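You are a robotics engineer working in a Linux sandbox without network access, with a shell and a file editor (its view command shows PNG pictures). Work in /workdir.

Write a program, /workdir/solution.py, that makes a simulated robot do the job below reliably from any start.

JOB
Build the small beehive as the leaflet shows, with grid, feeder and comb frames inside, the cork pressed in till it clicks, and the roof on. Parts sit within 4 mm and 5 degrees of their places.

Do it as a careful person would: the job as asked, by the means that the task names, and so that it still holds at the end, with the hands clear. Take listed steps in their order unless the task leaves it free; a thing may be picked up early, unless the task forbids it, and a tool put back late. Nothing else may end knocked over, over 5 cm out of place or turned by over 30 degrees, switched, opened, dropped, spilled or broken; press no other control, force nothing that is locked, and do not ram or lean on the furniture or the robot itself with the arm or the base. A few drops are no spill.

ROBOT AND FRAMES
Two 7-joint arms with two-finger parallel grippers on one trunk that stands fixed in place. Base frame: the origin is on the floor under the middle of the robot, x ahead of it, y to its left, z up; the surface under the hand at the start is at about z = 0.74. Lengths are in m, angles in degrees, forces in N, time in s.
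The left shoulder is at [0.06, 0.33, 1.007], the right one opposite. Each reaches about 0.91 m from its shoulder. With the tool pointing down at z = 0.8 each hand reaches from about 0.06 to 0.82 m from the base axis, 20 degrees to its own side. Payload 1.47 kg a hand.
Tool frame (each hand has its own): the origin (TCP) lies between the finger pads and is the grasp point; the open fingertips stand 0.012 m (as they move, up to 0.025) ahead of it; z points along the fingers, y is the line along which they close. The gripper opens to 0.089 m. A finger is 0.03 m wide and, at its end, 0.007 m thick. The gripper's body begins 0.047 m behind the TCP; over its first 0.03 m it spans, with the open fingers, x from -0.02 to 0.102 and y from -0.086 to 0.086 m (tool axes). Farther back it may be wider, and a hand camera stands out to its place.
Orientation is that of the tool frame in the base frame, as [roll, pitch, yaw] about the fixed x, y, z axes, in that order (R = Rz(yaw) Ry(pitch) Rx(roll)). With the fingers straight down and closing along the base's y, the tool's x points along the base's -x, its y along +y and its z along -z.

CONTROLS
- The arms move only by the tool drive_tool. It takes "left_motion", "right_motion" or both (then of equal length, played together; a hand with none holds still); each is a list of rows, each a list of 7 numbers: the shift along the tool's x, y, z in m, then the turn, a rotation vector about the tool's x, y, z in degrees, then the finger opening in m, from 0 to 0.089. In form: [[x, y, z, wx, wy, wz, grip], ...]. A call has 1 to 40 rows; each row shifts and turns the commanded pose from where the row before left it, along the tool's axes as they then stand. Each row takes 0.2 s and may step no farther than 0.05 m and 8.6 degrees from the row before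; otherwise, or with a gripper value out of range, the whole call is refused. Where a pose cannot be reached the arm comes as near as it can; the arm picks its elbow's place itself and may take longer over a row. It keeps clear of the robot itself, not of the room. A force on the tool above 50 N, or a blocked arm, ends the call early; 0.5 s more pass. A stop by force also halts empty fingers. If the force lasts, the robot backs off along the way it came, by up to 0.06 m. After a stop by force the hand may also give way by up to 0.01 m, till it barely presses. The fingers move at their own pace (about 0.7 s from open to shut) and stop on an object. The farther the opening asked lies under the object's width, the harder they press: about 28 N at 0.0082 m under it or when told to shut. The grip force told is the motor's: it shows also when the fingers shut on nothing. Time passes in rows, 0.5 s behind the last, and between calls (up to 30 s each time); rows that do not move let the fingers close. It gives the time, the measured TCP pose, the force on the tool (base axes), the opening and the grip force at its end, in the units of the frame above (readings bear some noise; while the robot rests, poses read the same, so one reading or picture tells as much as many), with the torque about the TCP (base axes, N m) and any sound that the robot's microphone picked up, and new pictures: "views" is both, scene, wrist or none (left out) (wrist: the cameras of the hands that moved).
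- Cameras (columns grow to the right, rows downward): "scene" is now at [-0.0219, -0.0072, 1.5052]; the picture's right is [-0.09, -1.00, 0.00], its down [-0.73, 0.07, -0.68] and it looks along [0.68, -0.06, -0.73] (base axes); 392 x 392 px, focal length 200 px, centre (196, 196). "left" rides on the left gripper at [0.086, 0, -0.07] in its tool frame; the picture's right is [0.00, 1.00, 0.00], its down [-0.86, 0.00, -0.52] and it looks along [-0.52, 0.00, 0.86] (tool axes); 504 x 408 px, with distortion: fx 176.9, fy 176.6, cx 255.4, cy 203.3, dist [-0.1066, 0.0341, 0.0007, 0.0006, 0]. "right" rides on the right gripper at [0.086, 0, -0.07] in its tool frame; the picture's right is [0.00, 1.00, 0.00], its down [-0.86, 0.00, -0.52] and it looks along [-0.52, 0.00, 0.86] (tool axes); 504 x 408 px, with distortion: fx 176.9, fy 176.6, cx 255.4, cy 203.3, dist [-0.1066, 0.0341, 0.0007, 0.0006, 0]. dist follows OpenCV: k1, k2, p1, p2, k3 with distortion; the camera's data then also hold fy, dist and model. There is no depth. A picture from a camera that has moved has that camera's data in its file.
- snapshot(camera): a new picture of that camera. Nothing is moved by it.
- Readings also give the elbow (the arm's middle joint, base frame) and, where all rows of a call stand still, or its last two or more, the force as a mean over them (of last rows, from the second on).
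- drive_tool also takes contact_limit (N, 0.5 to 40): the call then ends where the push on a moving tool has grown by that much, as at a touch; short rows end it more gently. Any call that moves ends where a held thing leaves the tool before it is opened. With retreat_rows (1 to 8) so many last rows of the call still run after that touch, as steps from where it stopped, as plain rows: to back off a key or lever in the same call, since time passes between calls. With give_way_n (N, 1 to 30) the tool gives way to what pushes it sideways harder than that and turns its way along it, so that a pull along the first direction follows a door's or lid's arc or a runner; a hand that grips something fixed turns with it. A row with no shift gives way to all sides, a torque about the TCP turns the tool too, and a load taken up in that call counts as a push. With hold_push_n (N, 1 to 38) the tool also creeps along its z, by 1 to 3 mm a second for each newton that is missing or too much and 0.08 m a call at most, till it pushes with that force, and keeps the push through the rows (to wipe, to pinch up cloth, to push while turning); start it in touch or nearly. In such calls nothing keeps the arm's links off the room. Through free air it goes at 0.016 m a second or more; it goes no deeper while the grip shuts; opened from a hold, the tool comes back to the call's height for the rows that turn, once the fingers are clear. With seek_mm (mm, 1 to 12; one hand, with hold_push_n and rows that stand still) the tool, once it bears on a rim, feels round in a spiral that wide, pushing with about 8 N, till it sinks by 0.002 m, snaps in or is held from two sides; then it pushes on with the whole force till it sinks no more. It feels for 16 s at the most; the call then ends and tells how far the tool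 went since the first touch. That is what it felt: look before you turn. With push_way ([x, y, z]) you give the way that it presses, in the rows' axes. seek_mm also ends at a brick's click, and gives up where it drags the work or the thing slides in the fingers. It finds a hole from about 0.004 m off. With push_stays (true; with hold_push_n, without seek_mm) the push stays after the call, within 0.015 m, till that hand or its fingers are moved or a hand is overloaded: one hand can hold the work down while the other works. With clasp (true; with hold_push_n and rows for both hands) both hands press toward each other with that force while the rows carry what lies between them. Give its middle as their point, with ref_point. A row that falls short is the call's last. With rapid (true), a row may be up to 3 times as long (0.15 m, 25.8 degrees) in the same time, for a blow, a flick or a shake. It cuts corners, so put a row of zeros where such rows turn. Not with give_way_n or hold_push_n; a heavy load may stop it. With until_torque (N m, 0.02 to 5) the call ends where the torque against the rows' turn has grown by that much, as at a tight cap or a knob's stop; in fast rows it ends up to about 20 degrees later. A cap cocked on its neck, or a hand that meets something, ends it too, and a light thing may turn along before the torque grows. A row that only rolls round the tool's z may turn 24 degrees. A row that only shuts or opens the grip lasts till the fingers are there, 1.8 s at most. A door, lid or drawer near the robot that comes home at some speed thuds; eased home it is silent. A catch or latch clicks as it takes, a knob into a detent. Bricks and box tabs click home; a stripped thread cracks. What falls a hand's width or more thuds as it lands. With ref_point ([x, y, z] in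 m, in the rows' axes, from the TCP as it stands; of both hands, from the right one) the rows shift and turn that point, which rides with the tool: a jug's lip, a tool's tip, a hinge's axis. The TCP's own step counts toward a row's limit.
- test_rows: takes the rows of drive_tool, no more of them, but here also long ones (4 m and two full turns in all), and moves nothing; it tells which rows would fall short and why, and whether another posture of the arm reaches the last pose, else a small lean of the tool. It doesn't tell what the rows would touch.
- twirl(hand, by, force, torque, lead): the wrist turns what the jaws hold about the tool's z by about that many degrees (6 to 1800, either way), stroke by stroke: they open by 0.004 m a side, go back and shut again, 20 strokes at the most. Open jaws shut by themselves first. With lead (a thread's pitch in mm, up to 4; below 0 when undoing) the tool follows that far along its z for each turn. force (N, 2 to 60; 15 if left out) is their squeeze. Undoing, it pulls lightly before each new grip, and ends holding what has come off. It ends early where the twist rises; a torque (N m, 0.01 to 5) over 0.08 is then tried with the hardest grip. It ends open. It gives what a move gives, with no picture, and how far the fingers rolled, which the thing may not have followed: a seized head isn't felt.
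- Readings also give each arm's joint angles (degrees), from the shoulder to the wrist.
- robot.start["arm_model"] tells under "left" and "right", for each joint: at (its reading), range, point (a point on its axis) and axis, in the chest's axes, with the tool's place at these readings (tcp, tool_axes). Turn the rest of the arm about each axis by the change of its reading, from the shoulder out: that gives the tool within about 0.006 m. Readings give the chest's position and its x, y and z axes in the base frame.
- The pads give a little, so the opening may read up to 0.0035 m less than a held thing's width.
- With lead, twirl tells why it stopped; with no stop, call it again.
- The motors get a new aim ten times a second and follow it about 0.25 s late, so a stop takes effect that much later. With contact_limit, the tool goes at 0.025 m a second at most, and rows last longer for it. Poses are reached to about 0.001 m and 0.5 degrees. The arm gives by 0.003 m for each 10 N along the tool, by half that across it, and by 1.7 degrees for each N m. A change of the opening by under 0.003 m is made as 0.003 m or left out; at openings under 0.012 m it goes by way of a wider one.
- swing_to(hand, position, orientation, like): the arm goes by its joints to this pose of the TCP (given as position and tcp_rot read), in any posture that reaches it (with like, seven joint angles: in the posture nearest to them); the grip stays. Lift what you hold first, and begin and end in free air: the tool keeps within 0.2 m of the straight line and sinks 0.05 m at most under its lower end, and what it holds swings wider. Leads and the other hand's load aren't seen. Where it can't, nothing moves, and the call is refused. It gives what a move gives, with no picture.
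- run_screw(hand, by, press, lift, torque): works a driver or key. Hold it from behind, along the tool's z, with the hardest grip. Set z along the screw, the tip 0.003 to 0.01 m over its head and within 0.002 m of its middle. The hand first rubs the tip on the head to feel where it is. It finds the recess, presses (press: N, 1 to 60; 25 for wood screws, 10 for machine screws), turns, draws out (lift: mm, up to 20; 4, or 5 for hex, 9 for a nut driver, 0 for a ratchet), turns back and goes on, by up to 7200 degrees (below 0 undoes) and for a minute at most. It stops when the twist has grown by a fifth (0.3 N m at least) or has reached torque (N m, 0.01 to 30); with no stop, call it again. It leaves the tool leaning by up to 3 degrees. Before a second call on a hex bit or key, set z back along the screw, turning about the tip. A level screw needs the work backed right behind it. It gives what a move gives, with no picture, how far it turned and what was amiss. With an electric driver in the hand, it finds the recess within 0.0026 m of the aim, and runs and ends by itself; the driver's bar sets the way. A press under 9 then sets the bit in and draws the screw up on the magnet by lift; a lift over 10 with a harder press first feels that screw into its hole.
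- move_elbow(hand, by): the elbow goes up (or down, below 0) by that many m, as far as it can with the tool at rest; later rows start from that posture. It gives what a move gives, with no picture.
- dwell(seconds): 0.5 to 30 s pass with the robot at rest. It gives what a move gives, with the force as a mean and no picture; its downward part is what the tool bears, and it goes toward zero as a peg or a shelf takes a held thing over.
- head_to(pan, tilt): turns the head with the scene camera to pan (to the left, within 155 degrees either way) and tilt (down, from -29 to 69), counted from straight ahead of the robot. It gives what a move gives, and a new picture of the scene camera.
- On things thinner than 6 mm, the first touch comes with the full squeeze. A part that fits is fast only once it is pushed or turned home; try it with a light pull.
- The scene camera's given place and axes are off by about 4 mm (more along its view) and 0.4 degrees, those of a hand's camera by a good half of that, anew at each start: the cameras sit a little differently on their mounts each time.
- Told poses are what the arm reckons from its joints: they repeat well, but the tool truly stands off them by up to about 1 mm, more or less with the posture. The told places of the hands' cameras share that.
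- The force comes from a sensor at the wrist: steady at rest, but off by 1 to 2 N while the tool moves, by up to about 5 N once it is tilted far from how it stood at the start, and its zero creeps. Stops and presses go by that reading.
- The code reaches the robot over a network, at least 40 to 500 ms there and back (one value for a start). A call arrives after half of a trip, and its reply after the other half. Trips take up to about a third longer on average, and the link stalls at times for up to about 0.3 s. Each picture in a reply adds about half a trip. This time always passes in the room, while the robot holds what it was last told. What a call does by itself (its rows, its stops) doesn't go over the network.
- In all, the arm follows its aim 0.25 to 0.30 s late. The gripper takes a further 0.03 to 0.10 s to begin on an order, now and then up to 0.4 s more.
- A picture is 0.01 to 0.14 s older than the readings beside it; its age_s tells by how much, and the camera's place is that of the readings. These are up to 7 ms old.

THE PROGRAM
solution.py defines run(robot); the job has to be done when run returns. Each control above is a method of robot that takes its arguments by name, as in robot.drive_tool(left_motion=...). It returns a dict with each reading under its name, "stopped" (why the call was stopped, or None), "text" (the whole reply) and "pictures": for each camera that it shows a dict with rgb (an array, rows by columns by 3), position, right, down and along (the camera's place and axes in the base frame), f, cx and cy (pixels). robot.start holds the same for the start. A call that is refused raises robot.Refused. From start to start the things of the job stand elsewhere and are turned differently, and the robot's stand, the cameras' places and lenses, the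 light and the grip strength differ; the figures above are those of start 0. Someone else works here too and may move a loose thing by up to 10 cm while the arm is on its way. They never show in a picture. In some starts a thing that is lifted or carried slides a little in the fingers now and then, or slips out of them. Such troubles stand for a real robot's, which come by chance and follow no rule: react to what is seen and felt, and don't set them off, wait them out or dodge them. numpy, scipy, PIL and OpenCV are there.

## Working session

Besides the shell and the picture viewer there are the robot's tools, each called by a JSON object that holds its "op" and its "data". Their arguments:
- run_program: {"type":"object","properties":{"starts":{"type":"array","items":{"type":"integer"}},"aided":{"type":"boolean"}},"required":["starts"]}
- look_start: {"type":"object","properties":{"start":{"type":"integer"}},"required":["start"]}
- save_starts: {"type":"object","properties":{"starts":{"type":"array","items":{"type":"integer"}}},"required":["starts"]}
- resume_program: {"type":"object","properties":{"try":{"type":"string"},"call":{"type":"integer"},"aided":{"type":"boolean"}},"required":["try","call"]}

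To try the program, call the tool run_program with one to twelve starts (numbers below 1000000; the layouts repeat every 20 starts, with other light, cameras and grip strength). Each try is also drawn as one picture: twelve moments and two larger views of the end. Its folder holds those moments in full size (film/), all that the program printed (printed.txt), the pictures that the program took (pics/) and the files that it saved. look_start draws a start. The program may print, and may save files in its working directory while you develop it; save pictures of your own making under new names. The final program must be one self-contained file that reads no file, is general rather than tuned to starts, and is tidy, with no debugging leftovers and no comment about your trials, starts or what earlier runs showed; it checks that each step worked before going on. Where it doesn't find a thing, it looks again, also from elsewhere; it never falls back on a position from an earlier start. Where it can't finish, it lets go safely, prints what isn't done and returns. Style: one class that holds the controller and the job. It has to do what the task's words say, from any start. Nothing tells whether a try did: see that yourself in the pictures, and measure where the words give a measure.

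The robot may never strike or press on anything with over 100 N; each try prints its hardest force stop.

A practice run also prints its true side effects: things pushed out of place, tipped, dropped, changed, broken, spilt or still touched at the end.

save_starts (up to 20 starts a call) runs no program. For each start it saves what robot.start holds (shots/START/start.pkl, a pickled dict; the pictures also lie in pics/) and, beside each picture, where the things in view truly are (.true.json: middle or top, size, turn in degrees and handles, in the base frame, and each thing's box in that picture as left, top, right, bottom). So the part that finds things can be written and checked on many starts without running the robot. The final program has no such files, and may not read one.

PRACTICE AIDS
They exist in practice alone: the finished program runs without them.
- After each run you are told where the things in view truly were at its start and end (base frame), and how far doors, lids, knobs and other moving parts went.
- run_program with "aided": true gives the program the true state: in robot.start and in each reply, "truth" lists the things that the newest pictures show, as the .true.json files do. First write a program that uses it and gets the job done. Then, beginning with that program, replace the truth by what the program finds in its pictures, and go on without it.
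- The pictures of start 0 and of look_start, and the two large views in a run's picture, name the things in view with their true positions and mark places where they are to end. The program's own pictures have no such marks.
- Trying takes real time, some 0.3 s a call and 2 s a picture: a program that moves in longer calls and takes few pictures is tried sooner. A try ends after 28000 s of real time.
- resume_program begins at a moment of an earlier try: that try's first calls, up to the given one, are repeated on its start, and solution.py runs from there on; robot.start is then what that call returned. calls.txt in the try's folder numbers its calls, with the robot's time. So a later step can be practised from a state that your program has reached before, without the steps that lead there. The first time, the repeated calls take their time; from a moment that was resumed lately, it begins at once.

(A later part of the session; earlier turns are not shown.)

```bash
cd /workdir; cat src/p2_vision.py
```

```text
# --------------------------------------------------------------------------------------- vision

# Typical values and spreads of log(red / green), log(green / blue) and log(brightest channel).
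COLOURS = {
    "blue": ((-0.38, -0.26, 4.5), (0.12, 0.12, 0.5)),
    "comb": ((0.44, 1.08, 4.75), (0.1, 0.25, 0.35)),
    "cork": ((0.33, 0.45, 5.05), (0.07, 0.08, 0.45)),
    "green": ((-0.65, 0.62, 4.7), (0.2, 0.2, 0.55)),
    "lath": ((0.11, 0.3, 5.3), (0.08, 0.12, 0.35)),
    "metal": ((0.2, 0.35, 4.3), (0.15, 0.25, 0.5)),
    "pine": ((0.18, 0.42, 5.1), (0.08, 0.12, 0.4)),
    "ply": ((0.24, 0.47, 5.3), (0.06, 0.07, 0.22)),
    "red": ((1.1, 0.29, 4.7), (0.3, 0.2, 0.55)),
    "roofing": ((-0.31, 0.53, 4.4), (0.08, 0.11, 0.5)),
    "walnut": ((0.3, 0.3, 4.6), (0.06, 0.08, 0.42)),
    "white": ((0.06, 0.15, 5.1), (0.07, 0.09, 0.35)),
    "yellow": ((0.26, 1.02, 5.1), (0.09, 0.2, 0.35)),
    "table": ((-0.04, 0.03, 4.2), (0.035, 0.03, 0.32)),
    "fingers": ((0.0, 0.08, 3.0), (0.1, 0.1, 0.4)),
    "plaster": ((-0.04, 0.2, 4.75), (0.03, 0.035, 0.3)),
    "tiles": ((0.52, 0.36, 4.4), (0.08, 0.08, 0.5)),
}
# Glossy faces that are turned up to the light look paler.
LIT_COLOURS = {
    "blue": ((-0.3, -0.26, 5.15), (0.12, 0.1, 0.25)),
    "comb": ((0.16, 0.65, 5.45), (0.08, 0.28, 0.15)),
    "green": ((-0.48, 0.45, 5.2), (0.14, 0.13, 0.22)),
    "red": ((0.7, 0.18, 5.25), (0.2, 0.08, 0.22)),
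    "white": ((0.02, 0.06, 5.45), (0.04, 0.05, 0.17)),
    "yellow": ((0.14, 0.75, 5.4), (0.07, 0.2, 0.16)),
}
TABLE_GREY = np.array([53.1, 55.7, 53.9])
WIDE_SPAN = 10
# Levels of agreement between a thing's model and the pictures.
LIKELY, SURE, CERTAIN = 0.3, 0.45, 0.65
SIDES = [turn("x", angle) for angle in (0, 90, 180, 270)] + [turn("y", 90), turn("y", 270)]

Match = collections.namedtuple("Match", "merit score pose")


def make_view(camera, picture, hands, gains=1):
    """A picture with its lens, its told camera pose and the hands that may hide things in it."""
    left, _, right = np.linalg.svd(
        np.column_stack([picture["right"], picture["down"], picture["along"]]))
    told = shift(*picture["position"])
    told[:3, :3] = left @ right
    image = cv2.GaussianBlur(np.float32(picture["rgb"] * gains), (0, 0), 0.6)
    return {"camera": camera, "pose": told, "hands": hands, "image": image,
            "likeness": likeness(image),
            "focal": np.array([picture["f"], picture.get("fy", picture["f"])]),
            "centre": np.array([picture["cx"], picture["cy"]]) - 0.5,
            "distortion": picture.get("dist", np.zeros(5))}


def project(view, points):
    """Pixels of points in the base frame; what lies behind the camera falls far outside."""
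    local = (points - view["pose"][:3, 3]) @ view["pose"][:3, :3]
    depth = np.maximum(local[..., 2], 0.002)
    x, y = local[..., 0] / depth, local[..., 1] / depth
    k1, k2, p1, p2, k3 = view["distortion"]
    square = np.minimum(x * x + y * y, 4.0)
    radial = 1 + square * (k1 + square * (k2 + square * k3))
    radial += 2 * (p1 * np.clip(y, -2, 2) + p2 * np.clip(x, -2, 2))
    return (np.stack([x * radial + p2 * square, y * radial + p1 * square], axis=-1)
            * view["focal"] + view["centre"])


def in_picture(view, pixels, border=5):
    return ((pixels > border) & (pixels < np.array(view["image"].shape[1::-1]) - border)).all(-1)


def sample(image, pixels):
    flat = pixels.reshape(len(pixels), -1, 2).astype(np.float32)
    values = cv2.remap(image, flat, None, cv2.INTER_CUBIC, borderMode=cv2.BORDER_REPLICATE)
    return values.reshape(pixels.shape[:-1] + image.shape[2:])


def opaque(poses):
    return [(pose, model(name)["cores"]) for name, pose in poses.items()]


def visible(view, points, poses):
    shown = in_picture(view, project(view, points))
    shown[shown] = ~hidden(view["pose"][:3, 3], points[shown], opaque(poses) + view["hands"])
    return shown


def white_balance(view):
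    """The gains that give the table, which fills most of the view ahead, its usual grey."""
    points = np.stack(np.meshgrid(np.arange(0.42, 0.8, 0.01), np.arange(-0.6, 0.6, 0.01), [TABLE]),
                      axis=-1).reshape(-1, 3)
    logs = np.log(TABLE_GREY / np.maximum(sample(view["image"], project(view, points)), 1))
    shown, gains = visible(view, points, {}), np.zeros(3)
    for width in (0.5, 0.3, 0.2, 0.2):
        off = (logs - gains) / width
        weights = shown * np.exp(-(off.mean(1) ** 2 + 25 * off.var(1)) / 2)
        gains = weights @ logs / (weights.sum() + 1)
    return np.exp(gains - 0.4 * gains.mean())


def visible_edges(view, name, poses):
    """The numbers of a thing's edge points that this view should show."""
    edges = model(name)["edges"]
    points = apply(poses[name], edges[:, 0] + 0.3 * MM * (edges[:, 2] + edges[:, 3]))
    towards = unit(apply(inverse(poses[name]), view["pose"][:3, 3]) - edges[:, :1])
    slants, rounded = (towards * edges[:, 2:]).sum(2), dot(edges[:, 2], edges[:, 3])[:, 0] > 0.5
    facing = np.flatnonzero(np.where(rounded, slants.prod(1) < 0, slants.max(1) > 0.12))
    return facing[visible(view, points[facing], poses)]


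def colour_steps(view, name, pose, shown, span):
    """Seeks steps in colour across a thing's edges, up to `span` pixels (at least 1 mm each) away.

    Gives the edge points, how their pixels move across the edge as they move and, for every half
    pixel, the exact distance and the weight of a step there.  A step counts less where edges
    crowd, and where the thing's faces beside it are not of their colour.
    """
    edges = model(name)["edges"][shown] @ pose[:3, :3].T
    points = edges[:, 0] + pose[:3, 3]
    pixels = project(view, points)
    motion = (project(view, points[:, None] + 1e-5 * np.eye(3)) - pixels[:, None]) / 1e-5
    along = unit(np.einsum("ni,nij->nj", edges[:, 1], motion))
    across = along[:, ::-1] * [1, -1]
    slopes = np.einsum("nij,nj->ni", motion, across)
    coarse = np.maximum(length(slopes) * MM, 1)[:, None]
    across, slopes = across * coarse, slopes / coarse
    offsets = np.arange(-span - 1, span + 1.1, 0.5)
    lines = pixels[:, None] + offsets[:, None] * across[:, None]
    profile = sum(sample(view["image"], lines + side * along[:, None]) for side in (-1, 0, 1)) / 3
    steps = length(profile[:, 2:] - profile[:, :-2])
    before, step, after = steps[:, :-2], steps[:, 1:-1], steps[:, 2:]
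    refined = np.clip((before - after) / np.minimum(before - 2 * step + after, -1e-6) / 4, -0.5, 0.5)
    outward = 1.5 * across * np.sign(dot(slopes, edges[:, 2] + edges[:, 3]))
    inner, outer = (lookup(view["likeness"], layers(model(name)["edge materials"][shown])[:, None],
                           lines[:, 2:-2] + side * outward[:, None]) > -0.9 for side in (-1, 1))
    on_outline = (dot((view["pose"][:3, 3] - points)[:, None], edges[:, 2:]) < 0).any(1)
    suits = inner & (outer | on_outline)
    crowd = np.exp(-cdist(pixels, pixels, "sqeuclidean").clip(0, 200) / 8).sum(1, keepdims=True)
    weights = np.clip((step - 6) / 24, 0, 1) * (step > before) * (step >= after)
    return points, slopes, offsets[2:-2] + refined, weights * np.where(suits, 2, 0.7) / crowd


def levers(frame, points, slopes):
    """How the pixels move for shifts along and turns about the axes of a frame."""
    return np.hstack([slopes @ frame[:3, :3],
                      np.cross(points - frame[:3, 3], slopes) @ frame[:3, :3]])


def best_leap(rows, weights, state, group):
    """The state that brings most edges onto steps, from many random moves of one group."""
    random, centre = np.random.default_rng(len(rows)), weights.shape[1] // 2
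    states = np.tile(state, (120, 1))
    states[1:, 6 * group:6 * group + 6] += random.normal(size=(119, 6)) * random.gamma(2, 0.6, (119, 1))
    apart = np.subtract.outer(*[np.arange(weights.shape[1]) / 2] * 2)
    trust = weights.max(1) + 1e-3
    solver = np.linalg.solve(rows.T * trust @ rows + np.eye(len(state)), rows.T * trust)

    def at_edges(table):
        moves = np.rint(2 * (states - state) @ rows.T).astype(int)
        return table[np.arange(len(rows)), np.clip(centre + moves, 0, 2 * centre)]

    for blur in (2, 1.2, 0.7):
        near = np.exp(-(apart / blur) ** 2 / 2)
        pull = weights @ (near * apart) / (weights @ near + 0.1 * trust[:, None])
        for _ in range(4):
            states = (states @ rows.T + at_edges(pull)) @ solver.T
    return states[np.argmax(at_edges(weights @ near).sum(1) - 4 * np.log1p(states ** 2).sum(1))]


def fit_edges(views, poses, loose, spans):
    """Moves things and views until the things' edges lie on those in the views.

    `loose` lists (members, frame, spread): names of things and numbers of views that move as
    one, and how far they may be off along and about the axes of that frame, or else each of its
    own.  Each span is one round; wide ones look for the best match.  Returns the new views and
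    poses, and each group's move.
    """
    names = [name for name in poses if any(name in group[0] for group in loose)]
    spreads = np.concatenate([group[2] for group in loose])
    state, shown = np.zeros(len(spreads)), {}

    def moved():
        now = {**poses, **{number: view["pose"] for number, view in enumerate(views)}}
        moves = [nudge(step) for step in (state * spreads).reshape(-1, 6)]
        for (members, frame, _), move in zip(loose, moves):
            for member in members:
                about = now[member] if frame is None else frame
                now[member] = about @ move @ inverse(about) @ now[member]
        return [{**view, "pose": now.pop(number)} for number, view in enumerate(views)], now, moves

    for round_number, span in enumerate(spans):
        (posed, now, _), found = moved(), []
        for (number, view), name in itertools.product(enumerate(posed), names):
            if round_number % 3 == 0 or spans[round_number - 1] >= WIDE_SPAN:
                shown[number, name] = visible_edges(view, name, now)
            if len(shown[number, name]):
                points, slopes, *steps = colour_steps(view, name, now[name], shown[number, name], span)
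                rows = np.zeros((len(points), len(loose), 6))
                for group, (members, frame, _) in enumerate(loose):
                    sign = (name in members) - (number in members)
                    if sign:
                        rows[:, group] = sign * levers(view["pose"] if frame is None else frame,
                                                       points, slopes)
                found.append((rows.reshape(len(points), -1) * spreads, *steps))
        if not found:
            break
        rows, misses, weights = (np.vstack(column) for column in zip(*found))
        if span >= WIDE_SPAN:
            state = best_leap(rows, weights, state, 0)
            continue
        best = np.arange(len(rows)), (weights * np.exp(-(misses / span) ** 2)).argmax(1)
        wanted = misses[best] + rows @ state
        for scale in (span / 2, span / 3, span / 5, span / 5):
            weighted = rows.T * weights[best] / (1 + ((wanted - rows @ state) / scale) ** 2)
            state = np.linalg.solve(weighted @ rows + np.eye(len(state)), weighted @ wanted)
    return moved()


def spread(shifts, turns):
    """How far a pose may be off, from millimetres and degrees."""
    return np.append(np.broadcast_to(shifts, 3) * MM, np.radians(np.broadcast_to(turns, 3)))


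def likeness(image):
    """For each material and pixel, from -1 to 1, how well the colour suits the material."""
    logs = np.log(np.maximum(image, 0) + 12)
    features = [logs[..., 0] - logs[..., 1], logs[..., 1] - logs[..., 2], logs.max(2)]
    misfit, lit = (np.array([sum(((feature - mean) / width) ** 2 / 2 + float(np.log(width / 0.15))
                                 for feature, mean, width in zip(features, *colour))
                             for colour in colours.values()]) for colours in (COLOURS, LIT_COLOURS))
    misfit[layers(LIT_COLOURS)] = np.minimum(misfit[layers(LIT_COLOURS)], lit)
    return np.clip(1.5 - (misfit - np.minimum(misfit.min(0), 6)) / 1.5, -1, 1).astype(np.float16)


def layers(materials):
    return np.array([list(COLOURS).index(material) for material in materials])


def lookup(table, layer, pixels):
    """The entries of a stack of pictures at the nearest pixels."""
    pixels = np.clip(pixels + 0.5, 0, np.array(table.shape[:0:-1]) - 1).astype(int)
    return table[layer, pixels[..., 1], pixels[..., 0]]


def outline(view, pose, boxes):
    """The pixels that a body covers."""
    mask = np.zeros(view["image"].shape[:2], np.uint8)
    points = corners(boxes)
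    points = ((points[:, :, None] + points[:, None]) / 2).reshape(len(boxes), -1, 3)
    for pixels in np.clip(project(view, apply(pose, points)), -9000, 9000):
        if in_picture(view, pixels, -40).any():
            cv2.fillConvexPoly(mask, cv2.convexHull(np.round(pixels).astype(np.int32)), 1)
    return cv2.dilate(mask, np.ones((3, 3))) > 0


def evidence(view, known):
    """The likeness, less what the hands hide and what the known things explain as well."""
    like = view["likeness"]
    explained = np.full(like.shape[1:], -1, like.dtype)
    for name, pose in known.items():
        layer = layers(model(name)["materials"])
        for index in set(layer):
            covered = outline(view, pose, model(name)["boxes"][layer == index])
            explained[covered] = np.maximum(explained[covered],
                                            1 if name == "leaflet" else like[index][covered])
    gain = np.where(explained > np.maximum(like - 0.4, -0.5), np.minimum(like, 0) / 4, like)
    for body in view["hands"]:
        gain[:, outline(view, *body)] = 0
    gain[:, [0, -1]] = gain[:, :, [0, -1]] = 0
    return gain


def colour_scores(views, gains, name, poses, count=None):
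    """For each pose, the area (m^2) over which the thing would show in its own colours."""
    points, normals, owner, area = model(name)["skin"]
    layer = layers(model(name)["materials"])[owner[:count]]
    turned = poses[:, :3, :3].transpose(0, 2, 1)
    points, normals = points[:count] @ turned + poses[:, None, :3, 3], normals[:count] @ turned
    scores = np.zeros(len(poses))
    for view, gain in zip(views, gains):
        facing = np.maximum((unit(view["pose"][:3, 3] - points) * normals).sum(2), 0)
        scores += (facing * lookup(gain, layer, project(view, points))).sum(1)
    return scores * area


def agreement(views, name, poses, unseen=0.0):
    """From 0 to 1, how well the views bear out a thing's pose; `unseen` if they hardly show it."""
    found = expected = 0.0
    colours = []
    points, normals, owner, _ = model(name)["skin"]
    points = apply(poses[name], points + 0.3 * MM * normals)
    layer = layers(model(name)["materials"])[owner]
    for view in views:
        edges = visible_edges(view, name, poses)
        if len(edges):
            _, _, misses, weights = colour_steps(view, name, poses[name], edges, 1)
            found += ((np.abs(misses) < 1.1) & (weights > 0.03)).any(1).sum()
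            expected += len(edges)
        facing = (unit(view["pose"][:3, 3] - points) * (normals @ poses[name][:3, :3].T)).sum(1)
        shown = (facing > 0.2) & visible(view, points, poses)
        colours.extend(lookup(view["likeness"], layer, project(view, points))[shown] > -0.9)
    if expected < 15 or len(colours) < 3:
        return unseen
    return found / expected * np.clip(np.mean(colours) / 0.7, 0.5, 1)


def support(name, poses):
    """From 0 to 1, how well a thing rests on the others: neither sunk into them nor afloat."""
    room = clearance(poses[name], model(name)["cores"], opaque(without(poses, name)) + [TABLE_TOP])
    return np.interp(min(*room, poses[name][2, 3] - TABLE) / MM, (-20, -4, 5, 20), (0.4, 1, 1, 0.4))


def refit(views, poses, name, loose):
    """Fits a thing nearby, unless the views bear it out better farther off, or slid along z."""
    (_, frame, freedom), best = loose[0], (-1.0, views, poses)
    for slide, *spans in ((0, 4), (0, WIDE_SPAN), (0, 2 * WIDE_SPAN, WIDE_SPAN), (2, WIDE_SPAN),
                          (4, WIDE_SPAN)):
        if slide and (best[0] > 0.8 or not freedom[2]):
            break
        start = shift(*frame[:3, 2] * slide * freedom[2]) @ poses[name]
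        fitted = fit_edges(views, {**poses, name: start}, loose, (*spans, 2))[:2]
        score = agreement(fitted[0], name, fitted[1])
        if score > best[0] + 0.03:
            best = score, *fitted
    return best[1:]


def scatter(name, poses, count, shifts, degrees, upright, random):
    """`count` poses about each of the given ones, the first unchanged, none under the table."""
    steps = random.normal(size=(len(poses), count, 6)) * np.repeat([shifts, np.radians(degrees)], 3)
    steps[:, 0] = 0
    steps = steps.reshape(-1, 6) * ([1, 1, 0, 0, 0, 1] if upright else 1)
    poses, centre = np.repeat(poses, count, axis=0), model(name)["middle"]
    middles = poses[:, :3, :3] @ centre + poses[:, :3, 3] + steps[:, :3]
    poses[:, :3, :3] = Rotation.from_rotvec(steps[:, 3:]).as_matrix() @ poses[:, :3, :3]
    poses[:, :3, 3] = middles - poses[:, :3, :3] @ centre
    if not upright:
        lowest = (poses[:, 2, :3] @ model(name)["corners"].T).min(1)
        poses[:, 2, 3] = np.maximum(poses[:, 2, 3], TABLE - lowest)
    return poses


def table_places(views, gains, step):
    """A grid of points over as much of the table as the views show."""
    grid = np.stack(np.meshgrid(np.arange(0.18, 1.1, step), np.arange(-0.8, 0.8, step), [TABLE]),
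                    axis=-1)[:, :, 0]
    votes = sum(sample(gain[layers(["table"])[0]].astype(np.float32), project(view, grid))
                for view, gain in zip(views, gains))
    bare = cv2.morphologyEx(np.uint8(votes > 0.5), cv2.MORPH_OPEN,
                            np.ones((int(0.05 / step) | 1,) * 2))
    if bare.any():
        cv2.fillConvexPoly(bare, cv2.convexHull(cv2.findNonZero(bare)), 1)
    return grid[bare > 0]


def likely_spots(views, gains, name, upright, near, random):
    """The few places on the table with most of a thing's colours about them, rather `near`."""
    size = np.sort(model(name)["size"])[1]
    places = table_places(views, gains, np.clip(size / 4, 0.008, 0.025))
    poses = np.tile(turn("x", -30 if name == "leaflet" else 0), (len(places), 1, 1))
    poses[:, :3, 3] = places
    if not upright:
        poses = np.vstack([shift(z=height) @ poses for height in (0, 0.05, 0.11)])
    tries = int(np.clip(size / 0.012, 1, 16))
    tried = scatter(name, poses, tries, 0, 180, upright, random)
    scores = np.concatenate([colour_scores(views, gains, name, chunk, 32)
                             for chunk in np.array_split(tried, len(tried) // 4000 + 1)])
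    scores = scores.reshape(-1, tries).mean(1)
    for pose in near:
        scores *= 1 + 3 * np.exp(-(length(poses[:, :3, 3] - pose[:3, 3]) / 0.12) ** 2)
    for _ in range(6):
        best = poses[scores.argmax()]
        yield best
        scores[length(poses[:, :2, 3] - best[:2, 3]) < max(0.7 * size, 0.05)] = -1


def landing(name, pose, known):
    """Where a part first touches something if it sinks straight down."""
    poses = np.array([shift(z=-drop) for drop in np.arange(0, 0.5, 0.002)]) @ pose
    return poses[np.argmax(clearance(poses, model(name)["cores"], opaque(known) + [TABLE_TOP]) < MM)]


def resting(name, pose):
    """The part on the table, on those faces of its hull that are most nearly turned down."""
    normals = np.unique(ConvexHull(model(name)["corners"]).equations[:, :3].round(2), axis=0)
    normals, centre = unit(normals) @ pose[:3, :3].T, shift(*middle(name, pose))
    for normal in normals[np.argsort(normals[:, 2])[:3]]:
        tipping = nudge([0, 0, 0.02, *unit(np.cross([0, 0, 1], normal)) * np.arccos(-normal[2])])
        yield landing(name, centre @ tipping @ inverse(centre) @ pose, {})


def first_guesses(name, start, upright, random):
    """Many poses about a spot; of a thing that may have fallen, half lie level on some side."""
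    size, centre = np.sort(model(name)["size"])[1], shift(*model(name)["middle"])
    poses = scatter(name, start[None], 1500, size / 4, 180, upright, random)
    if upright:
        return poses
    level = scatter(name, start @ centre @ SIDES @ inverse(centre), 250, size / 4, 180, True, random)
    level[:, 2, 3] += random.uniform(-0.08, 0.02, len(level))
    return np.vstack([poses, scatter(name, level, 1, 0, 0, False, random)])


def search(views, name, known, upright):
    """Finds a thing on the table.  Gives its agreement and its pose."""
    random = np.random.default_rng(int(views[0]["image"].sum()))
    former, known = known.get(name), without(known, name)
    gains = [evidence(view, known) for view in views]
    size = np.sort(model(name)["size"])[1]
    lenient = [np.maximum(gain, -0.1) for gain in gains]
    stray = max(5, size ** 2 / MM / 2)
    freedom = spread((stray, stray, 0), (0, 0, 5)) if upright else spread(stray, 10)
    spans = (3 * WIDE_SPAN, 2 * WIDE_SPAN, 3, 2) if size > 0.12 else (5, 3, 2)
    centre = shift(*model(name)["skin"][0].mean(0))
    if name == "leaflet":
        variants = np.array([shift(x=x) for x in (0, -0.1, 0.1)])
    else:
        variants = centre @ [turn("z", yaw) @ side for side in SIDES[:1 if upright else 6]
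                             for yaw in range(0, 360, 180 if upright else 90)] @ inverse(centre)

    def climb(poses, scales, count=24):
        for scale in scales:
            tried = scatter(name, poses, count, scale * size / 5, scale * 20, upright, random)
            scores = (colour_scores(views, lenient, name, tried, 96) if scale > 0.6
                      else colour_scores(views, gains, name, tried)).reshape(-1, count)
            poses = tried.reshape(-1, count, 4, 4)[np.arange(len(scores)), scores.argmax(1)]
        return poses[np.argsort(-scores.max(1))]

    def fit(pose, *leaps):
        _, fitted, _ = fit_edges(views, {**known, name: pose},
                                 [([name], shift(*middle(name, pose)), freedom)], leaps + spans)
        score = agreement(views, name, fitted) * support(name, fitted)
        return Match(score ** 3 * colour_scores(views, gains, name, fitted[name][None])[0],
                     score, fitted[name])

    def best_of(*matches):
        return max(matches, key=lambda match: match.merit)

    below = [] if upright or former is None else [landing(name, former, known)]
    best = best_of(Match(0.0, 0.0, None), *(fit(pose, WIDE_SPAN) for pose in below))
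    for start in itertools.chain(below, likely_spots(views, lenient, name, upright, below, random)):
        poses = first_guesses(name, start, upright, random)
        poses = poses[np.argsort(-colour_scores(views, lenient, name, poses, 96))]
        poses = climb(poses[:6 if upright else 16], (1, 1, 0.7, 0.5, 0.3))
        poses = climb(np.vstack([poses[0] @ variants, poses[1:3]]), (0.6, 0.6, 0.4))
        match = best_of(*map(fit, climb(poses[:7], (0.3, 0.2, 0.15, 0.1, 0.05))))
        if not upright and match.score > LIKELY:
            match = best_of(match, *(fit(match.pose @ other, WIDE_SPAN) for other in lookalikes(name)))
            match = best_of(match, *map(fit, resting(name, match.pose)))
        best = best_of(best, match)
        if best.score > CERTAIN:
            break
    return best.score, best.pose


def lookalikes(name):
    """The turns that leave a part's outline much as it is."""
    thin, _, long = ("xyz"[axis] for axis in np.argsort(model(name)["size"]))
    centre = shift(z=model(name)["middle"][2])
    return [centre @ turn(thin + long, angles) @ inverse(centre)
            for angles in itertools.product((0, 90, 180, 270), (0, 180))]


def flipped(name, pose, axis):
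    """A part turned over within its outline."""
    centre = shift(z=model(name)["middle"][2])
    return pose @ centre @ turn(axis, 180) @ inverse(centre)


def right_way_up(name, pose, former):
    """A plate that looks the same upside down has its foot low, and near where it came down."""
    if kind(name) not in ("white wall", "grid"):
        return pose
    return min(pose, flipped(name, pose, "x"),
               key=lambda way: length((way - former)[:2, 3]) + 3 * way[2, 3])
```

```bash
cd /workdir; cat src/p3_plan.py
```

```text
# ------------------------------------------------------------------------------------- planning

UPPER_ARM, FOREARM, WRIST_OFFSET, WRIST_TO_TCP = 0.2977, 0.3512, 0.076, 0.247
UP = np.array([0.0, 0.0, 1.0])
REACH_MARGIN = 0.006
BACK_LEAN = 42
CRUISE = 1.06
CARRY = TABLE + 0.155
RUN_IN = 0.037
SCOOP = 38
STRADDLE = 0.086
DRAW = shift(x=-0.04)
MEETING_PLACES = np.array([(0.48 + x, y, CRUISE - 0.01) for x in (0, -0.04, 0.04, 0.08, 0.12)
                           for y in sorted(np.linspace(-0.25, 0.25, 11), key=abs)])
CAMERA = shift(0.086, 0, -0.07) @ turn("y", -31.1)
TABLE_TOP = shift(z=TABLE), np.array([[[0.0, 1.3], [-1.0, 1.0], [-0.1, 0.0]]])

# The ways the fingers close on a part, as turns of its y axis about its z and x axes.
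FACES, ENDS, EDGES = (0, 0), (90, 0), (0, 90)


def holds(xs, ys, zs, way, width, depths):
    """The middle of each grip, its way and width, and how far the fingertips go past the middle."""
    return [(point, way, width, depth) for *point, depth in itertools.product(xs, ys, zs, depths)]


def plate_holds(xs, height, thickness):
    return (holds(xs, [0], (12, 45, 78), FACES, thickness, (12, 0))
            + holds(xs[1:-1], [0], [height / 2], EDGES, height, thickness / 2 - np.array([1.5, 3, 6])))


# Where each part is held to build it in, and where else it may be picked up when it has fallen.
HOLDS = {
    "yellow wall": holds((-70, -45, -20, 0, 65), [0], [72], FACES, 8, [18]),
    "blue wall": holds((-70, -45, -20, 0, 65), [0], [72], FACES, 8, [18]),
    "white wall": holds((-36, -18, 0, 18, 36), [0], [72], FACES, 8, [18]),
    "grid": holds((-36, -18, 0, 18, 36), [0], [72], FACES, 6, [18]),
    "frame": holds((-44, -22, 0, 22, 44), [0], [78], FACES, 16, [24]),
    "feeder": holds([0], [0], [70], FACES, 8, (18, 6)),
    "gate": [((0, y, 57), ENDS, 18, depth) for y, depth in ((-15, 8), (-19, 7), (-22, 5))]
    + holds([0], [0], (24, 33, 42, 49, 55), ENDS, 44, (3, 5, 8))
    + holds((-12, 12), [0], (14, 28), FACES, 3, [9]),
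    "cover": [((0, 0, 16), way, 22, depth) for way in (FACES, ENDS) for depth in (7.5, 4)],
    "cork": [((0, 0, 17), (way, 0), 28, depth) for way in range(0, 180, 15)
             for depth in (6.5, 2, -2.5)],
    "roof": holds([0], [0], [60], FACES, 20, (9.5, 5)),
    "hive": holds((-102, 102), (-62, 62), [124], FACES, 26, [10]),
    "rack": holds([-110], [90], [52], FACES, 8, [12]),
}
RESCUE_HOLDS = {
    "yellow wall": plate_holds((-83, -45, -10, 10, 65, 83), 90, 8)
    + holds([36], [7], (30, 45), ENDS, 15, (1.8, 0)) + holds([-40], [-8], [27], ENDS, 55.4, (2.8, 0)),
    "blue wall": plate_holds((-83, -45, -10, 10, 65, 83), 90, 8)
    + holds([36], [-7], (30, 45), ENDS, 15, (1.8, 0)),
    "white wall": plate_holds((-43, -20, 0, 20, 43), 90, 8),
    "grid": plate_holds((-45, -20, 0, 20, 45), 89, 6),
    "frame": holds((-50, 0, 50), [0], (8, 40), FACES, 9, (12, 2))
    + holds((-58, -30, 0, 30, 58), [0], [78], FACES, 16, [6])
    + holds((-40, -20, 0, 20, 40), [0], [41], EDGES, 82, (3, 1.5, -1.5, -6))
    + holds((-73, -30, 0, 30, 73), [0], [77.5], EDGES, 9, (6, 3, -4.2)),
    "feeder": holds([0], (-28, 0, 28), (15, 40), ENDS, 51.5, (12, 0))
    + holds([0], (-24, 24), [30], EDGES, 60, (10, -8)),
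    "cover": holds((-94, -45, 0, 45, 94), (-54, 0, 54), [3], EDGES, 6, (12, 0)),
    "cork": [((0, 0, 3), (way, 0), 20, 2.8) for way in range(0, 180, 30)],
    "roof": holds((-35, 35), [0], [60], FACES, 20, (9.5, 5, 0))
    + holds((-60, 0, 60), (-82, 82), [14], FACES, 6, (16, 6))
    + holds((-122, 122), [0], [14], ENDS, 6, (16, 6)),
}
# The turns about its upright axis that leave a part as it is.
TWINS = {"white wall": (0, 180), "grid": (0, 180), "frame": (0, 180), "feeder": (0, 180),
         "roof": (0, 180), "cork": range(0, 360, 60)}
# How high over its place a part meets each narrow opening on its way down.
ENTRIES = {"yellow wall": [120], "blue wall": [120], "white wall": [120], "grid": [90],
           "feeder": [90], "frame": [82, 8], "gate": [40], "cover": [30], "cork": [8],
           "roof": [40]}

Grip = collections.namedtuple("Grip", "hand pose width lean")
Plan = collections.namedtuple("Plan", "cost grips place")


def shoulder(hand):
    return np.array([0.06, 0.33 * SIDE[hand], 1.007])


def angle_about(axis, first, second):
    return np.arctan2(dot(np.cross(first, second), axis), dot(first, second))


def posture(hand, tools):
    """The elbow-up arm for each tool pose: joint angles, reach to spare, elbow and wrist."""
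    axis = tools[..., :3, 2]
    hub = forearm = tools[..., :3, 3] - WRIST_TO_TCP * axis - shoulder(hand)
    for _ in range(3):
        hinge = unit(np.cross(forearm, axis))
        wrist = hub - WRIST_OFFSET * np.cross(axis, hinge)
        span, ahead = length(wrist)[..., None], unit(wrist * [1, 1, 0])
        upper, lower = (np.arccos(wrist[..., 2:] / span) + sign * np.arccos(
            np.clip((near ** 2 + span ** 2 - far ** 2) / (2 * near * span), -1, 1))
            for sign, near, far in ((-1, UPPER_ARM, FOREARM), (1, FOREARM, UPPER_ARM)))
        elbow = UPPER_ARM * (ahead * np.sin(upper) + UP * np.cos(upper))
        upper, lower = upper - np.radians(10.16), lower + np.radians(12.75)
        forearm = ahead * np.sin(lower) + UP * np.cos(lower)
    joints = np.concatenate([
        angle_about(UP, np.array([1, 0, 0]), ahead), upper, 0 * upper, lower - upper,
        angle_about(forearm, np.cross(UP, ahead), hinge), angle_about(hinge, forearm, axis),
        angle_about(axis, np.cross(axis, hinge), tools[..., :3, 0])], axis=-1)
    joints[..., ::2] *= -SIDE[hand]
    return {"joints": np.degrees(joints), "spare": UPPER_ARM + FOREARM - span[..., 0],
            "elbow": elbow + shoulder(hand), "wrist": wrist + shoulder(hand)}


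def strain(hand, tools, margin=REACH_MARGIN):
    """How awkward each tool pose is for the arm; infinite where it is out of reach."""
    arm = posture(hand, tools)
    _, _, _, elbow, twist, bend, roll = np.abs(np.moveaxis(arm["joints"], -1, 0))
    cost = ((np.maximum(0.05 - arm["spare"], 0) / 0.04) ** 2 + np.maximum(roll - 150, 0) / 25
            + np.maximum(30 - bend, 0) / 20)
    possible = ((arm["spare"] > margin) & (arm["joints"][..., 1] > -BACK_LEAN) & (elbow < 170)
                & (twist < 130) & (bend > 10) & (bend < 150) & (roll < 173))
    return np.where(possible, cost, np.inf)


def tilt(poses):
    """The angle of each tool pose from straight down, in degrees."""
    return np.degrees(np.arccos(np.clip(-poses[..., 2, 2], -1, 1)))


def has_fallen(pose):
    """Whether a part does not stand upright on the table or in the rack."""
    return bool(pose[2, 2] < 0.99 or pose[2, 3] > TABLE + 0.02)


def stands_on(name, base, poses):
    """Whether a part's middle is over the hive floor or the rack."""
    point = middle(name, inverse(poses[base]) @ poses[name])
    return contains(model(base)["boxes"][:1, :2], point[None, :2]).item()


def within_reach(hand, tools):
    """The tool poses, drawn in where the arm is too short, or out where it would lean far back."""
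    tools = tools.copy()
    for _ in range(4):
        arm = posture(hand, tools)
        outward = (np.maximum(1 - BACK_LEAN - arm["joints"][..., 1], 0) * 3 * MM
                   - np.maximum(REACH_MARGIN - arm["spare"], 0))
        tools[..., :3, 3] += outward[..., None] * unit((arm["wrist"] - shoulder(hand)) * [1, 1, 0])
    return tools


def climb(hand, tools, count=10, height=CRUISE):
    """The way from each tool pose up to a height."""
    rise = np.maximum(height - tools[..., 2, 3], 0)
    poses = np.repeat(tools[None], count + 1, axis=0)
    poses[..., 2, 3] += np.multiply.outer(np.linspace(0, 1, count + 1) ** 1.3, rise)
    poses[1:] = within_reach(hand, poses[1:])
    return poses


def stages(hand, start, joints, goal, stride):
    """Poses on the way to `goal`, between which the tool turns by `stride` degrees at most."""
    change = posture(hand, goal)["joints"] - joints
    shares = np.linspace(0, 1, int(np.abs(change[[0, 4, 6]]).sum() / stride) + 2)[1:-1]
    axis = unit(np.cross(start[:3, 2], goal[:3, 2]))
    swivel = axis @ start[:3, :3] * angle_about(axis, start[:3, 2], goal[:3, 2])
    for share in shares:
        pose = within_reach(hand, shift(*share * (goal - start)[:3, 3]) @ start
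                            @ nudge([0, 0, 0, *share * swivel]))
        roll = joints[6] + share * change[6]
        yield pose @ turn("z", SIDE[hand] * (posture(hand, pose)["joints"][6] - roll))
    yield goal


def carrying_height(name, tools, in_hand):
    """How high each tool pose has to be for the part and the hand to pass over the hive."""
    points = np.vstack([apply(in_hand, model(name)["corners"]), *corners(hand_boxes(0.03))])
    return CARRY - (tools[..., 2, :3] @ points.T).min(-1)


def low_route(hand, name, in_hand, stops, poses):
    """The way of a laden hand through the stops, just over the hive; None if it is not free."""
    way = [stops[0]]
    for stop in stops[1:]:
        for stage in stages(hand, way[-1], posture(hand, way[-1])["joints"], stop, 20):
            way += between(way[-1], stage, 0.035)
    way = np.array(way)
    way[:, 2, 3] = np.maximum(way[:, 2, 3], carrying_height(name, way, in_hand))
    bodies = opaque(without(poses, name))
    for lift in (0, 0.025, 0.05):
        tools = within_reach(hand, shift(z=lift) @ way)
        room = np.minimum(clearance(tools, hand_boxes(0.03), bodies),
                          clearance(tools @ in_hand, model(name)["boxes"], bodies))
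        if room.min() > 0.008 and strain(hand, tools, margin=2 * MM).max() < np.inf:
            return tools
    return None


def round_the_corner(poses, tool, target):
    """A stop on the gate's way to `target` that takes it round the open hive, not over it."""
    along = middle("gate", inverse(poses["hive"]) @ poses["gate"])[0]
    corner = poses["hive"] @ shift(np.clip(along, -0.15, 0.15), -0.09)
    return shift(*(corner - target)[:2, 3]) @ tool


def leaned(lean):
    """The turn of a hand about its fingertips; at a steep lean it scoops a plate up by its rim."""
    return shift(z=0.018) @ turn("x", lean) @ shift(z=-0.018)


def allowance(lean):
    """How much wider than a part the fingers open."""
    return 0.018 if abs(lean) == SCOOP else 0.01


def perch(hand, tool, poses):
    """The lowest pose over `tool` from which the wide open hand can safely have a look."""
    tools = within_reach(hand, np.array([shift(z=z) @ tool for z in (0.07, 0.1, 0.13, 0.16)]))
    return tools[np.minimum(clearance(tools, hand_boxes(WIDE_OPEN), opaque(poses)), 0.012).argmax()]


def rolled(tool, side, angle, push):
    """The pose of the wide open hand, pushed along (mm) and rolled about one of its fingertips."""
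    tip = shift(0, side * WIDE_OPEN / 2, fingertip(WIDE_OPEN))
    return tool @ shift(y=-side * push * MM) @ tip @ turn("x", side * angle) @ inverse(tip)


def parking(hand, roll, laden):
    """A tool pose at the hand's own side (over the table if laden), the last joint near `roll`."""
    x, y, yaw = (0.52, 0.46, 196) if laden else (0.3, 0.52, 218)
    return pointing_down(x, y * SIDE[hand], CRUISE, (yaw + np.clip(roll, -140, 140)) * SIDE[hand])


def above(name, place, height):
    """A part's pose on its way down; the gate runs its foot along the wall to find its guides."""
    lean = (name == "gate") * np.clip((height / MM - 14) / 22, 0, 1)
    return place @ shift(y=1.8 * MM * lean ** 2, z=height) @ turn("x", 4 * lean)


def hover(name, place):
    """Where a part waits over its place, touching nothing."""
    return above(name, place @ spot(0, -10 * (name == "gate"), 0), (ENTRIES[kind(name)][0] + 8) * MM)


@functools.lru_cache(None)
def grip_choices(name, fallen=False):
    """Tool poses in a part's frame at which both pads and nothing else meet it, with their widths
    and costs."""
    poses, widths, costs = [], [], []
    part = np.eye(4), model(name)["boxes" if name == "cork" else "cores"]
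    for point, way, width, depth in HOLDS[name] + RESCUE_HOLDS.get(name, []) * fallen:
        tools = np.array([spot(*point) @ turn("zx", way) @ turn("z", flip) @ turn("y", angle)
                          for flip in (0, 180) for angle in np.arange(0, 360, 7.5)]
                         ) @ shift(z=depth * MM - fingertip(width * MM))
        tools = tools[gap(tools, hand_boxes((width + 3) * MM), np.eye(4),
                          model(name)["cores"]) > 1 * MM]
        for side in (0, 1):
            pad = hand_boxes(width * MM)[side:4:2]
            tools = tools[gap(tools @ shift(y=(14 * side - 7) * MM), pad, *part) < -2.5 * MM]
        poses.extend(tools)
        widths.extend([width * MM] * len(tools))
        costs.extend([(point[0] / 60) ** 2 - depth / 20 + 5 * (width * MM > STRADDLE)] * len(tools))
    return np.array(poses), np.array(widths), np.array(costs) - min(costs)


def resemblance(tools, tool):
    """From 0 to 1, how much each of the tool poses is like the given one or its mirror image."""
    aligned = np.abs(tools[:, :3, 1] @ tool[:3, 1]) * (tools[:, :3, 2] @ tool[:3, 2])
    return np.exp(-(length(tools[:, :3, 3] - tool[:3, 3]) / 0.02) ** 2 - (1 - aligned) / 0.05)


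def is_firm(name, grip):
    return resemblance(grip_choices(kind(name))[0], grip.pose).max() > 0.4


def access(hand, name, choices, bodies, pose, start, lean=0):
    """For each grip, the cost of holding a part at `pose`, of moving it straight between there
    and `start`, and of climbing from `start`."""
    grips, widths, costs = choices
    tools, starts = (at @ grips @ leaned(lean) for at in (pose, start))
    costs = costs + (tilt(tools) / 30) ** 2 + min(abs(lean), 8)
    costs += np.maximum(strain(hand, tools), strain(hand, starts))
    approach = climb(hand, shift(z=0.055) @ starts @ shift(z=-0.05), 4)
    approach[0] = tools @ shift(z=-RUN_IN)
    costs[strain(hand, approach, margin=4 * MM).max(0) == np.inf] = np.inf
    if abs(lean) == SCOOP:
        room = gap(grips @ leaned(lean), hand_boxes(widths.min() + allowance(lean)), np.eye(4),
                   model(name)["cores"])
        costs[(widths > 0.01) | (room < 1.5 * MM)] = np.inf
    lies_flat = abs(pose[2, 1]) > 0.97
    costs[tilt(tools) > np.where(widths > STRADDLE, 18 * lies_flat - 1,
                                 95 if has_fallen(pose) else 62)] = np.inf
    for width in set(widths[costs < np.inf]):
        chosen = (costs < np.inf) & (widths == width)
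        way = climb(hand, starts[chosen], 6)
        hand_room = clearance(np.concatenate([tools[None, chosen], way[:4]]),
                              hand_boxes(min(width + allowance(lean) - 4 * MM, WIDE_OPEN)), bodies)
        hand_room = np.minimum(hand_room.reshape(5, -1).min(0),
                               gap(tools[chosen], hand_boxes(width), *TABLE_TOP) + 0.3 * MM)
        part_room = clearance(way[1:5] @ inverse(grips[chosen]), model(name)["cores"], bodies)
        costs[chosen] += np.where((hand_room > 1 * MM) & (part_room.reshape(4, -1).min(0) > 0),
                                  np.maximum(1 - hand_room / (8 * MM), 0), np.inf)
    return costs


def plan_move(name, poses, place, held=None, shunned=()):
    """The easiest way to bring a part to `place` on the hive, from where it lies or from the grip
    `held`: one grip, or two with a hand-over between them, which another may have to follow.
    Tool poses near the `shunned` ones are avoided."""
    bodies = opaque(without(poses, name))
    firm = grip_choices(kind(name))
    if held:
        firm = [np.concatenate([column, [own]])
                for column, own in zip(firm, (held.pose, held.width, 0 if is_firm(name, held) else np.inf))]
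    choices = firm if held else grip_choices(kind(name), has_fallen(poses[name]))
    (grips, widths, _), count = choices, len(firm[0])
    fresh = np.where(np.arange(count) < count - bool(held), 0, np.inf)
    leans, picks, puts = (0, 3, -3) + (SCOOP, -SCOOP) * (len(grips) > count), {}, {}
    places = [place @ turn("z", twin) for twin in TWINS.get(kind(name), [0])]
    for hand in HANDS:
        if held:
            picks[hand] = np.where((fresh > 0) & (hand == held.hand), 0, np.inf)[None]
        else:
            picks[hand] = np.array([access(hand, name, choices, bodies, poses[name],
                                           shift(z=0.015) @ poses[name], lean) for lean in leans])
            picks[hand] += sum(3 * resemblance(poses[name] @ grips, tool) for tool in shunned)
        puts[hand] = np.array([access(hand, name, firm, bodies, poses["hive"] @ twin,
                                      poses["hive"] @ hover(name, twin)) for twin in places])

    def grip(hand, index, picked):
        return Grip(hand, grips[index], widths[index], picked * leans[picks[hand][:, index].argmin()])

    best = Plan(np.inf, [], place)
    for hand in HANDS:
        rolls = posture(hand, np.array([poses[name], *poses["hive"] @ places])[:, None]
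                        @ firm[0])["joints"][..., 6]
        costs = picks[hand].min(0)[:count] + puts[hand] + ((rolls[1:] - rolls[0]) / 250) ** 2
        twin, index = np.unravel_index(costs.argmin(), costs.shape)
        if costs.min() < best.cost:
            best = Plan(costs.min(), [grip(hand, index, True)], places[twin])
    for and_back, hand in itertools.product((False, True), HANDS):
        firsts = np.flatnonzero(picks[hand].min(0) < best.cost)
        onward = 12 + firm[2] + puts[hand].min() if and_back else 5 + puts[OTHER[hand]].min(0)
        costs = picks[hand].min(0)[firsts, None] + onward + fresh
        costs[np.abs(grips[firsts, :3, 2] @ firm[0][:, :3, 2].T) > np.cos(np.radians(30))] = np.inf
        order = zip(*np.unravel_index(np.argsort(costs, None)[:4000], costs.shape))
        for rank, (row, second) in enumerate(order):
            if costs[row, second] + rank / 300 >= best.cost:
                break
            pair = [grip(hand, firsts[row], True), grip(OTHER[hand], second, False)]
            giver, taker = ((own.pose, hand_boxes(min(own.width + 0.012, WIDE_OPEN))) for own in pair)
            if gap(*giver, *taker)[0] > 3 * MM:
                cost = costs[row, second] + meetings(*pair, MEETING_PLACES[:1])[1].min()
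                if cost < best.cost:
                    best = Plan(cost, pair, place)
    return best


def post_grip(name, poses):
    """The easiest grip on a post of the hive floor or the rack; None if there is none."""
    grips, widths, _ = grip_choices(name)
    tools = poses[name] @ grips
    room = clearance(tools, hand_boxes(widths[0] + 0.01), opaque(poses))
    costs = np.array([np.where(room > 2 * MM, strain(hand, tools) + (tilt(tools) / 30) ** 2, np.inf)
                      for hand in HANDS])
    side, index = np.unravel_index(costs.argmin(), costs.shape)
    return Grip(HANDS[side], grips[index], widths[index], 0) if costs.min() < np.inf else None


def elbow_room(places, table, poses):
    """How far each place on the table is from the table's edge and from the things on it."""
    edges = ConvexHull(table[:, :2]).equations
    things = np.vstack([apply(pose, model(name)["skin"][0]) for name, pose in poses.items()])
    return np.minimum(-(places[:, :2] @ edges[:, :2].T + edges[:, 2]).max(1),
                      cdist(places[:, :2], things[:, :2]).min(1))


def plan_rake(name, poses, table, shunned):
    """A hand, its pose just over a part and a shift that drags the part into the open; or None."""
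    pose, others = poses[name], without(poses, name)
    points, normals, _, _ = model(name)["skin"]
    points = apply(pose, points[normals @ pose[2, :3] > 0.55])
    points = points[np.argsort(length(points - points.mean(0)))[:32:4]]
    tools = np.array([pointing_down(*point, yaw) @ turn("y", lean) for point in points
                      for yaw in range(0, 360, 30) for lean in (0, 25, -25)])
    tools = shift(z=0.012) @ tools @ shift(z=-fingertip(0))
    drags = np.array([(poses["hive"] @ turn("z", bearing))[:3, 0] * reach
                      for bearing in range(0, 360, 15) for reach in (0.04, 0.07, 0.1, 0.14)])
    ends = middle(name, pose) + drags
    merits = (np.minimum(elbow_room(ends, table, without(others, "rack")), 0.14) - length(drags) / 5
              - np.maximum(length(ends[:, :2]) - 0.68, 0))
    for drag in drags[np.argsort(-merits)]:
        way = np.array([shift(*share * drag) for share in np.linspace(0, 1, 6)])
        if clearance(way[1:] @ pose, model(name)["cores"], opaque(others)).min() < -5 * MM:
            continue
        room = clearance(way[:, None] @ tools, hand_boxes(0), opaque(others)).reshape(6, -1).min(0)
        costs = np.array([strain(hand, way[:, None] @ tools).max(0) for hand in HANDS])
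        costs += (np.where(room > 3 * MM, tilt(tools) / 25, np.inf) + np.linspace(0, 1, len(tools))
                  + sum(3 * resemblance(tools, tool) for tool in shunned))
        if costs.min() < np.inf:
            side, index = np.unravel_index(costs.argmin(), costs.shape)
            return HANDS[side], tools[index], shift(*drag)
    return None


def meetings(giver, taker, places):
    """Poses of a part for a hand-over, each hand pointing in and down, and their costs: a row
    for each place."""
    axes = {grip.hand: grip.pose[:3, 2] for grip in (giver, taker)}
    left, up = unit(axes["right"] - axes["left"]), -unit(axes["right"] + axes["left"])
    pose = np.eye(4)
    pose[:3, :3] = [np.cross(left, up), left, up]
    sways = np.array(list(itertools.product((0, 15, -15), (0, 20, -20, -40), (0, 20, -20))))
    poses = np.tile(np.eye(4), (len(places), len(sways), 1, 1))
    poses[..., :3, :3] = Rotation.from_euler("xyz", sways, degrees=True).as_matrix()
    poses[..., :3, 3] = places[:, None]
    poses = poses @ pose @ shift(*-giver.pose[:3, 3])
    return poses, length(sways) / 50 + sum(strain(grip.hand, poses @ grip.pose @ shift(z=-back)) / 2
                                           for grip in (giver, taker) for back in (0, 0.11))


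def arm_gap(hand, tools, other_tool):
    """For each tool pose, how far the middle line of that arm stays from the other arm's."""
    def line(side, poses):
        arm, shares = posture(side, poses), np.linspace(0, 1, 6)[:, None, None]
        return np.concatenate([arm["wrist"] + shares * (end - arm["wrist"]) for end in (
            arm["elbow"], (poses @ shift(z=-0.08))[:, :3, 3])])

    return length(line(hand, tools)[:, None] - line(OTHER[hand], other_tool[None])).min((0, 1))


def viewpoints(hand, name, poses, seat, other_tool, other_opening):
    """Free tool poses from which a hand's camera sees most of a part in the other hand, now and
    on its seat, the best first."""
    tools = np.array([shift(*middle(name, poses[name])) @ turn("z", bearing)
                      @ turn("y", 180 - slope) @ shift(z=-away) @ turn("z", roll)
                      @ inverse(CAMERA) for bearing in range(0, 360, 20) for slope in (40, 55, 70)
                      for away in (0.2, 0.25, 0.31) for roll in (0, 40, -40, 80, -80)])
    costs = strain(hand, tools) + (tilt(tools) / 70) ** 2
    costs[posture(hand, shift(z=0.08) @ tools)["joints"][:, 1] < -BACK_LEAN] = np.inf
    tools, costs = tools[costs < 1.5], costs[costs < 1.5]
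    own, other = hand_boxes(WIDE_OPEN), hand_boxes(other_opening)
    way = climb(hand, tools, 2)
    room = clearance(way, own, opaque(poses) + [(other_tool, other), TABLE_TOP])
    free = (room.reshape(3, -1).min(0) > 0.035) & (arm_gap(hand, way[-1], other_tool) > 0.18)
    for drop in (-0.05, 0, 0.06, 0.12):
        lowered = shift(z=-drop) @ other_tool
        free &= arm_gap(hand, tools, lowered) > 0.18
        free &= clearance(tools, own, [(lowered, other)]) > 0.035

    def area_seen(tool, pose):
        points, normals, _, _ = model(name)["skin"]
        points, eye = apply(pose, points + MM * normals), (tool @ CAMERA)[:3, 3]
        facing = dot(eye - points, normals @ pose[:3, :3].T)[:, 0] / length(eye - points) ** 2
        hands = [(pose @ inverse(poses[name]) @ other_tool, other), (tool, own[:-2])]
        return facing[facing > 0] @ ~hidden(eye, points[facing > 0],
                                            opaque({**poses, name: pose}) + hands)

    tools, costs = tools[free], costs[free]
    sights = unit((np.array([other_tool, *tools]) @ CAMERA)[:, :3, 3] - middle(name, poses[name]))
    merits = length(np.cross(sights[1:], sights[0])) * [
        area_seen(tool, poses[name]) + area_seen(tool, seat) for tool in tools]
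    return tools[np.argsort(-merits / (1 + costs))]
```

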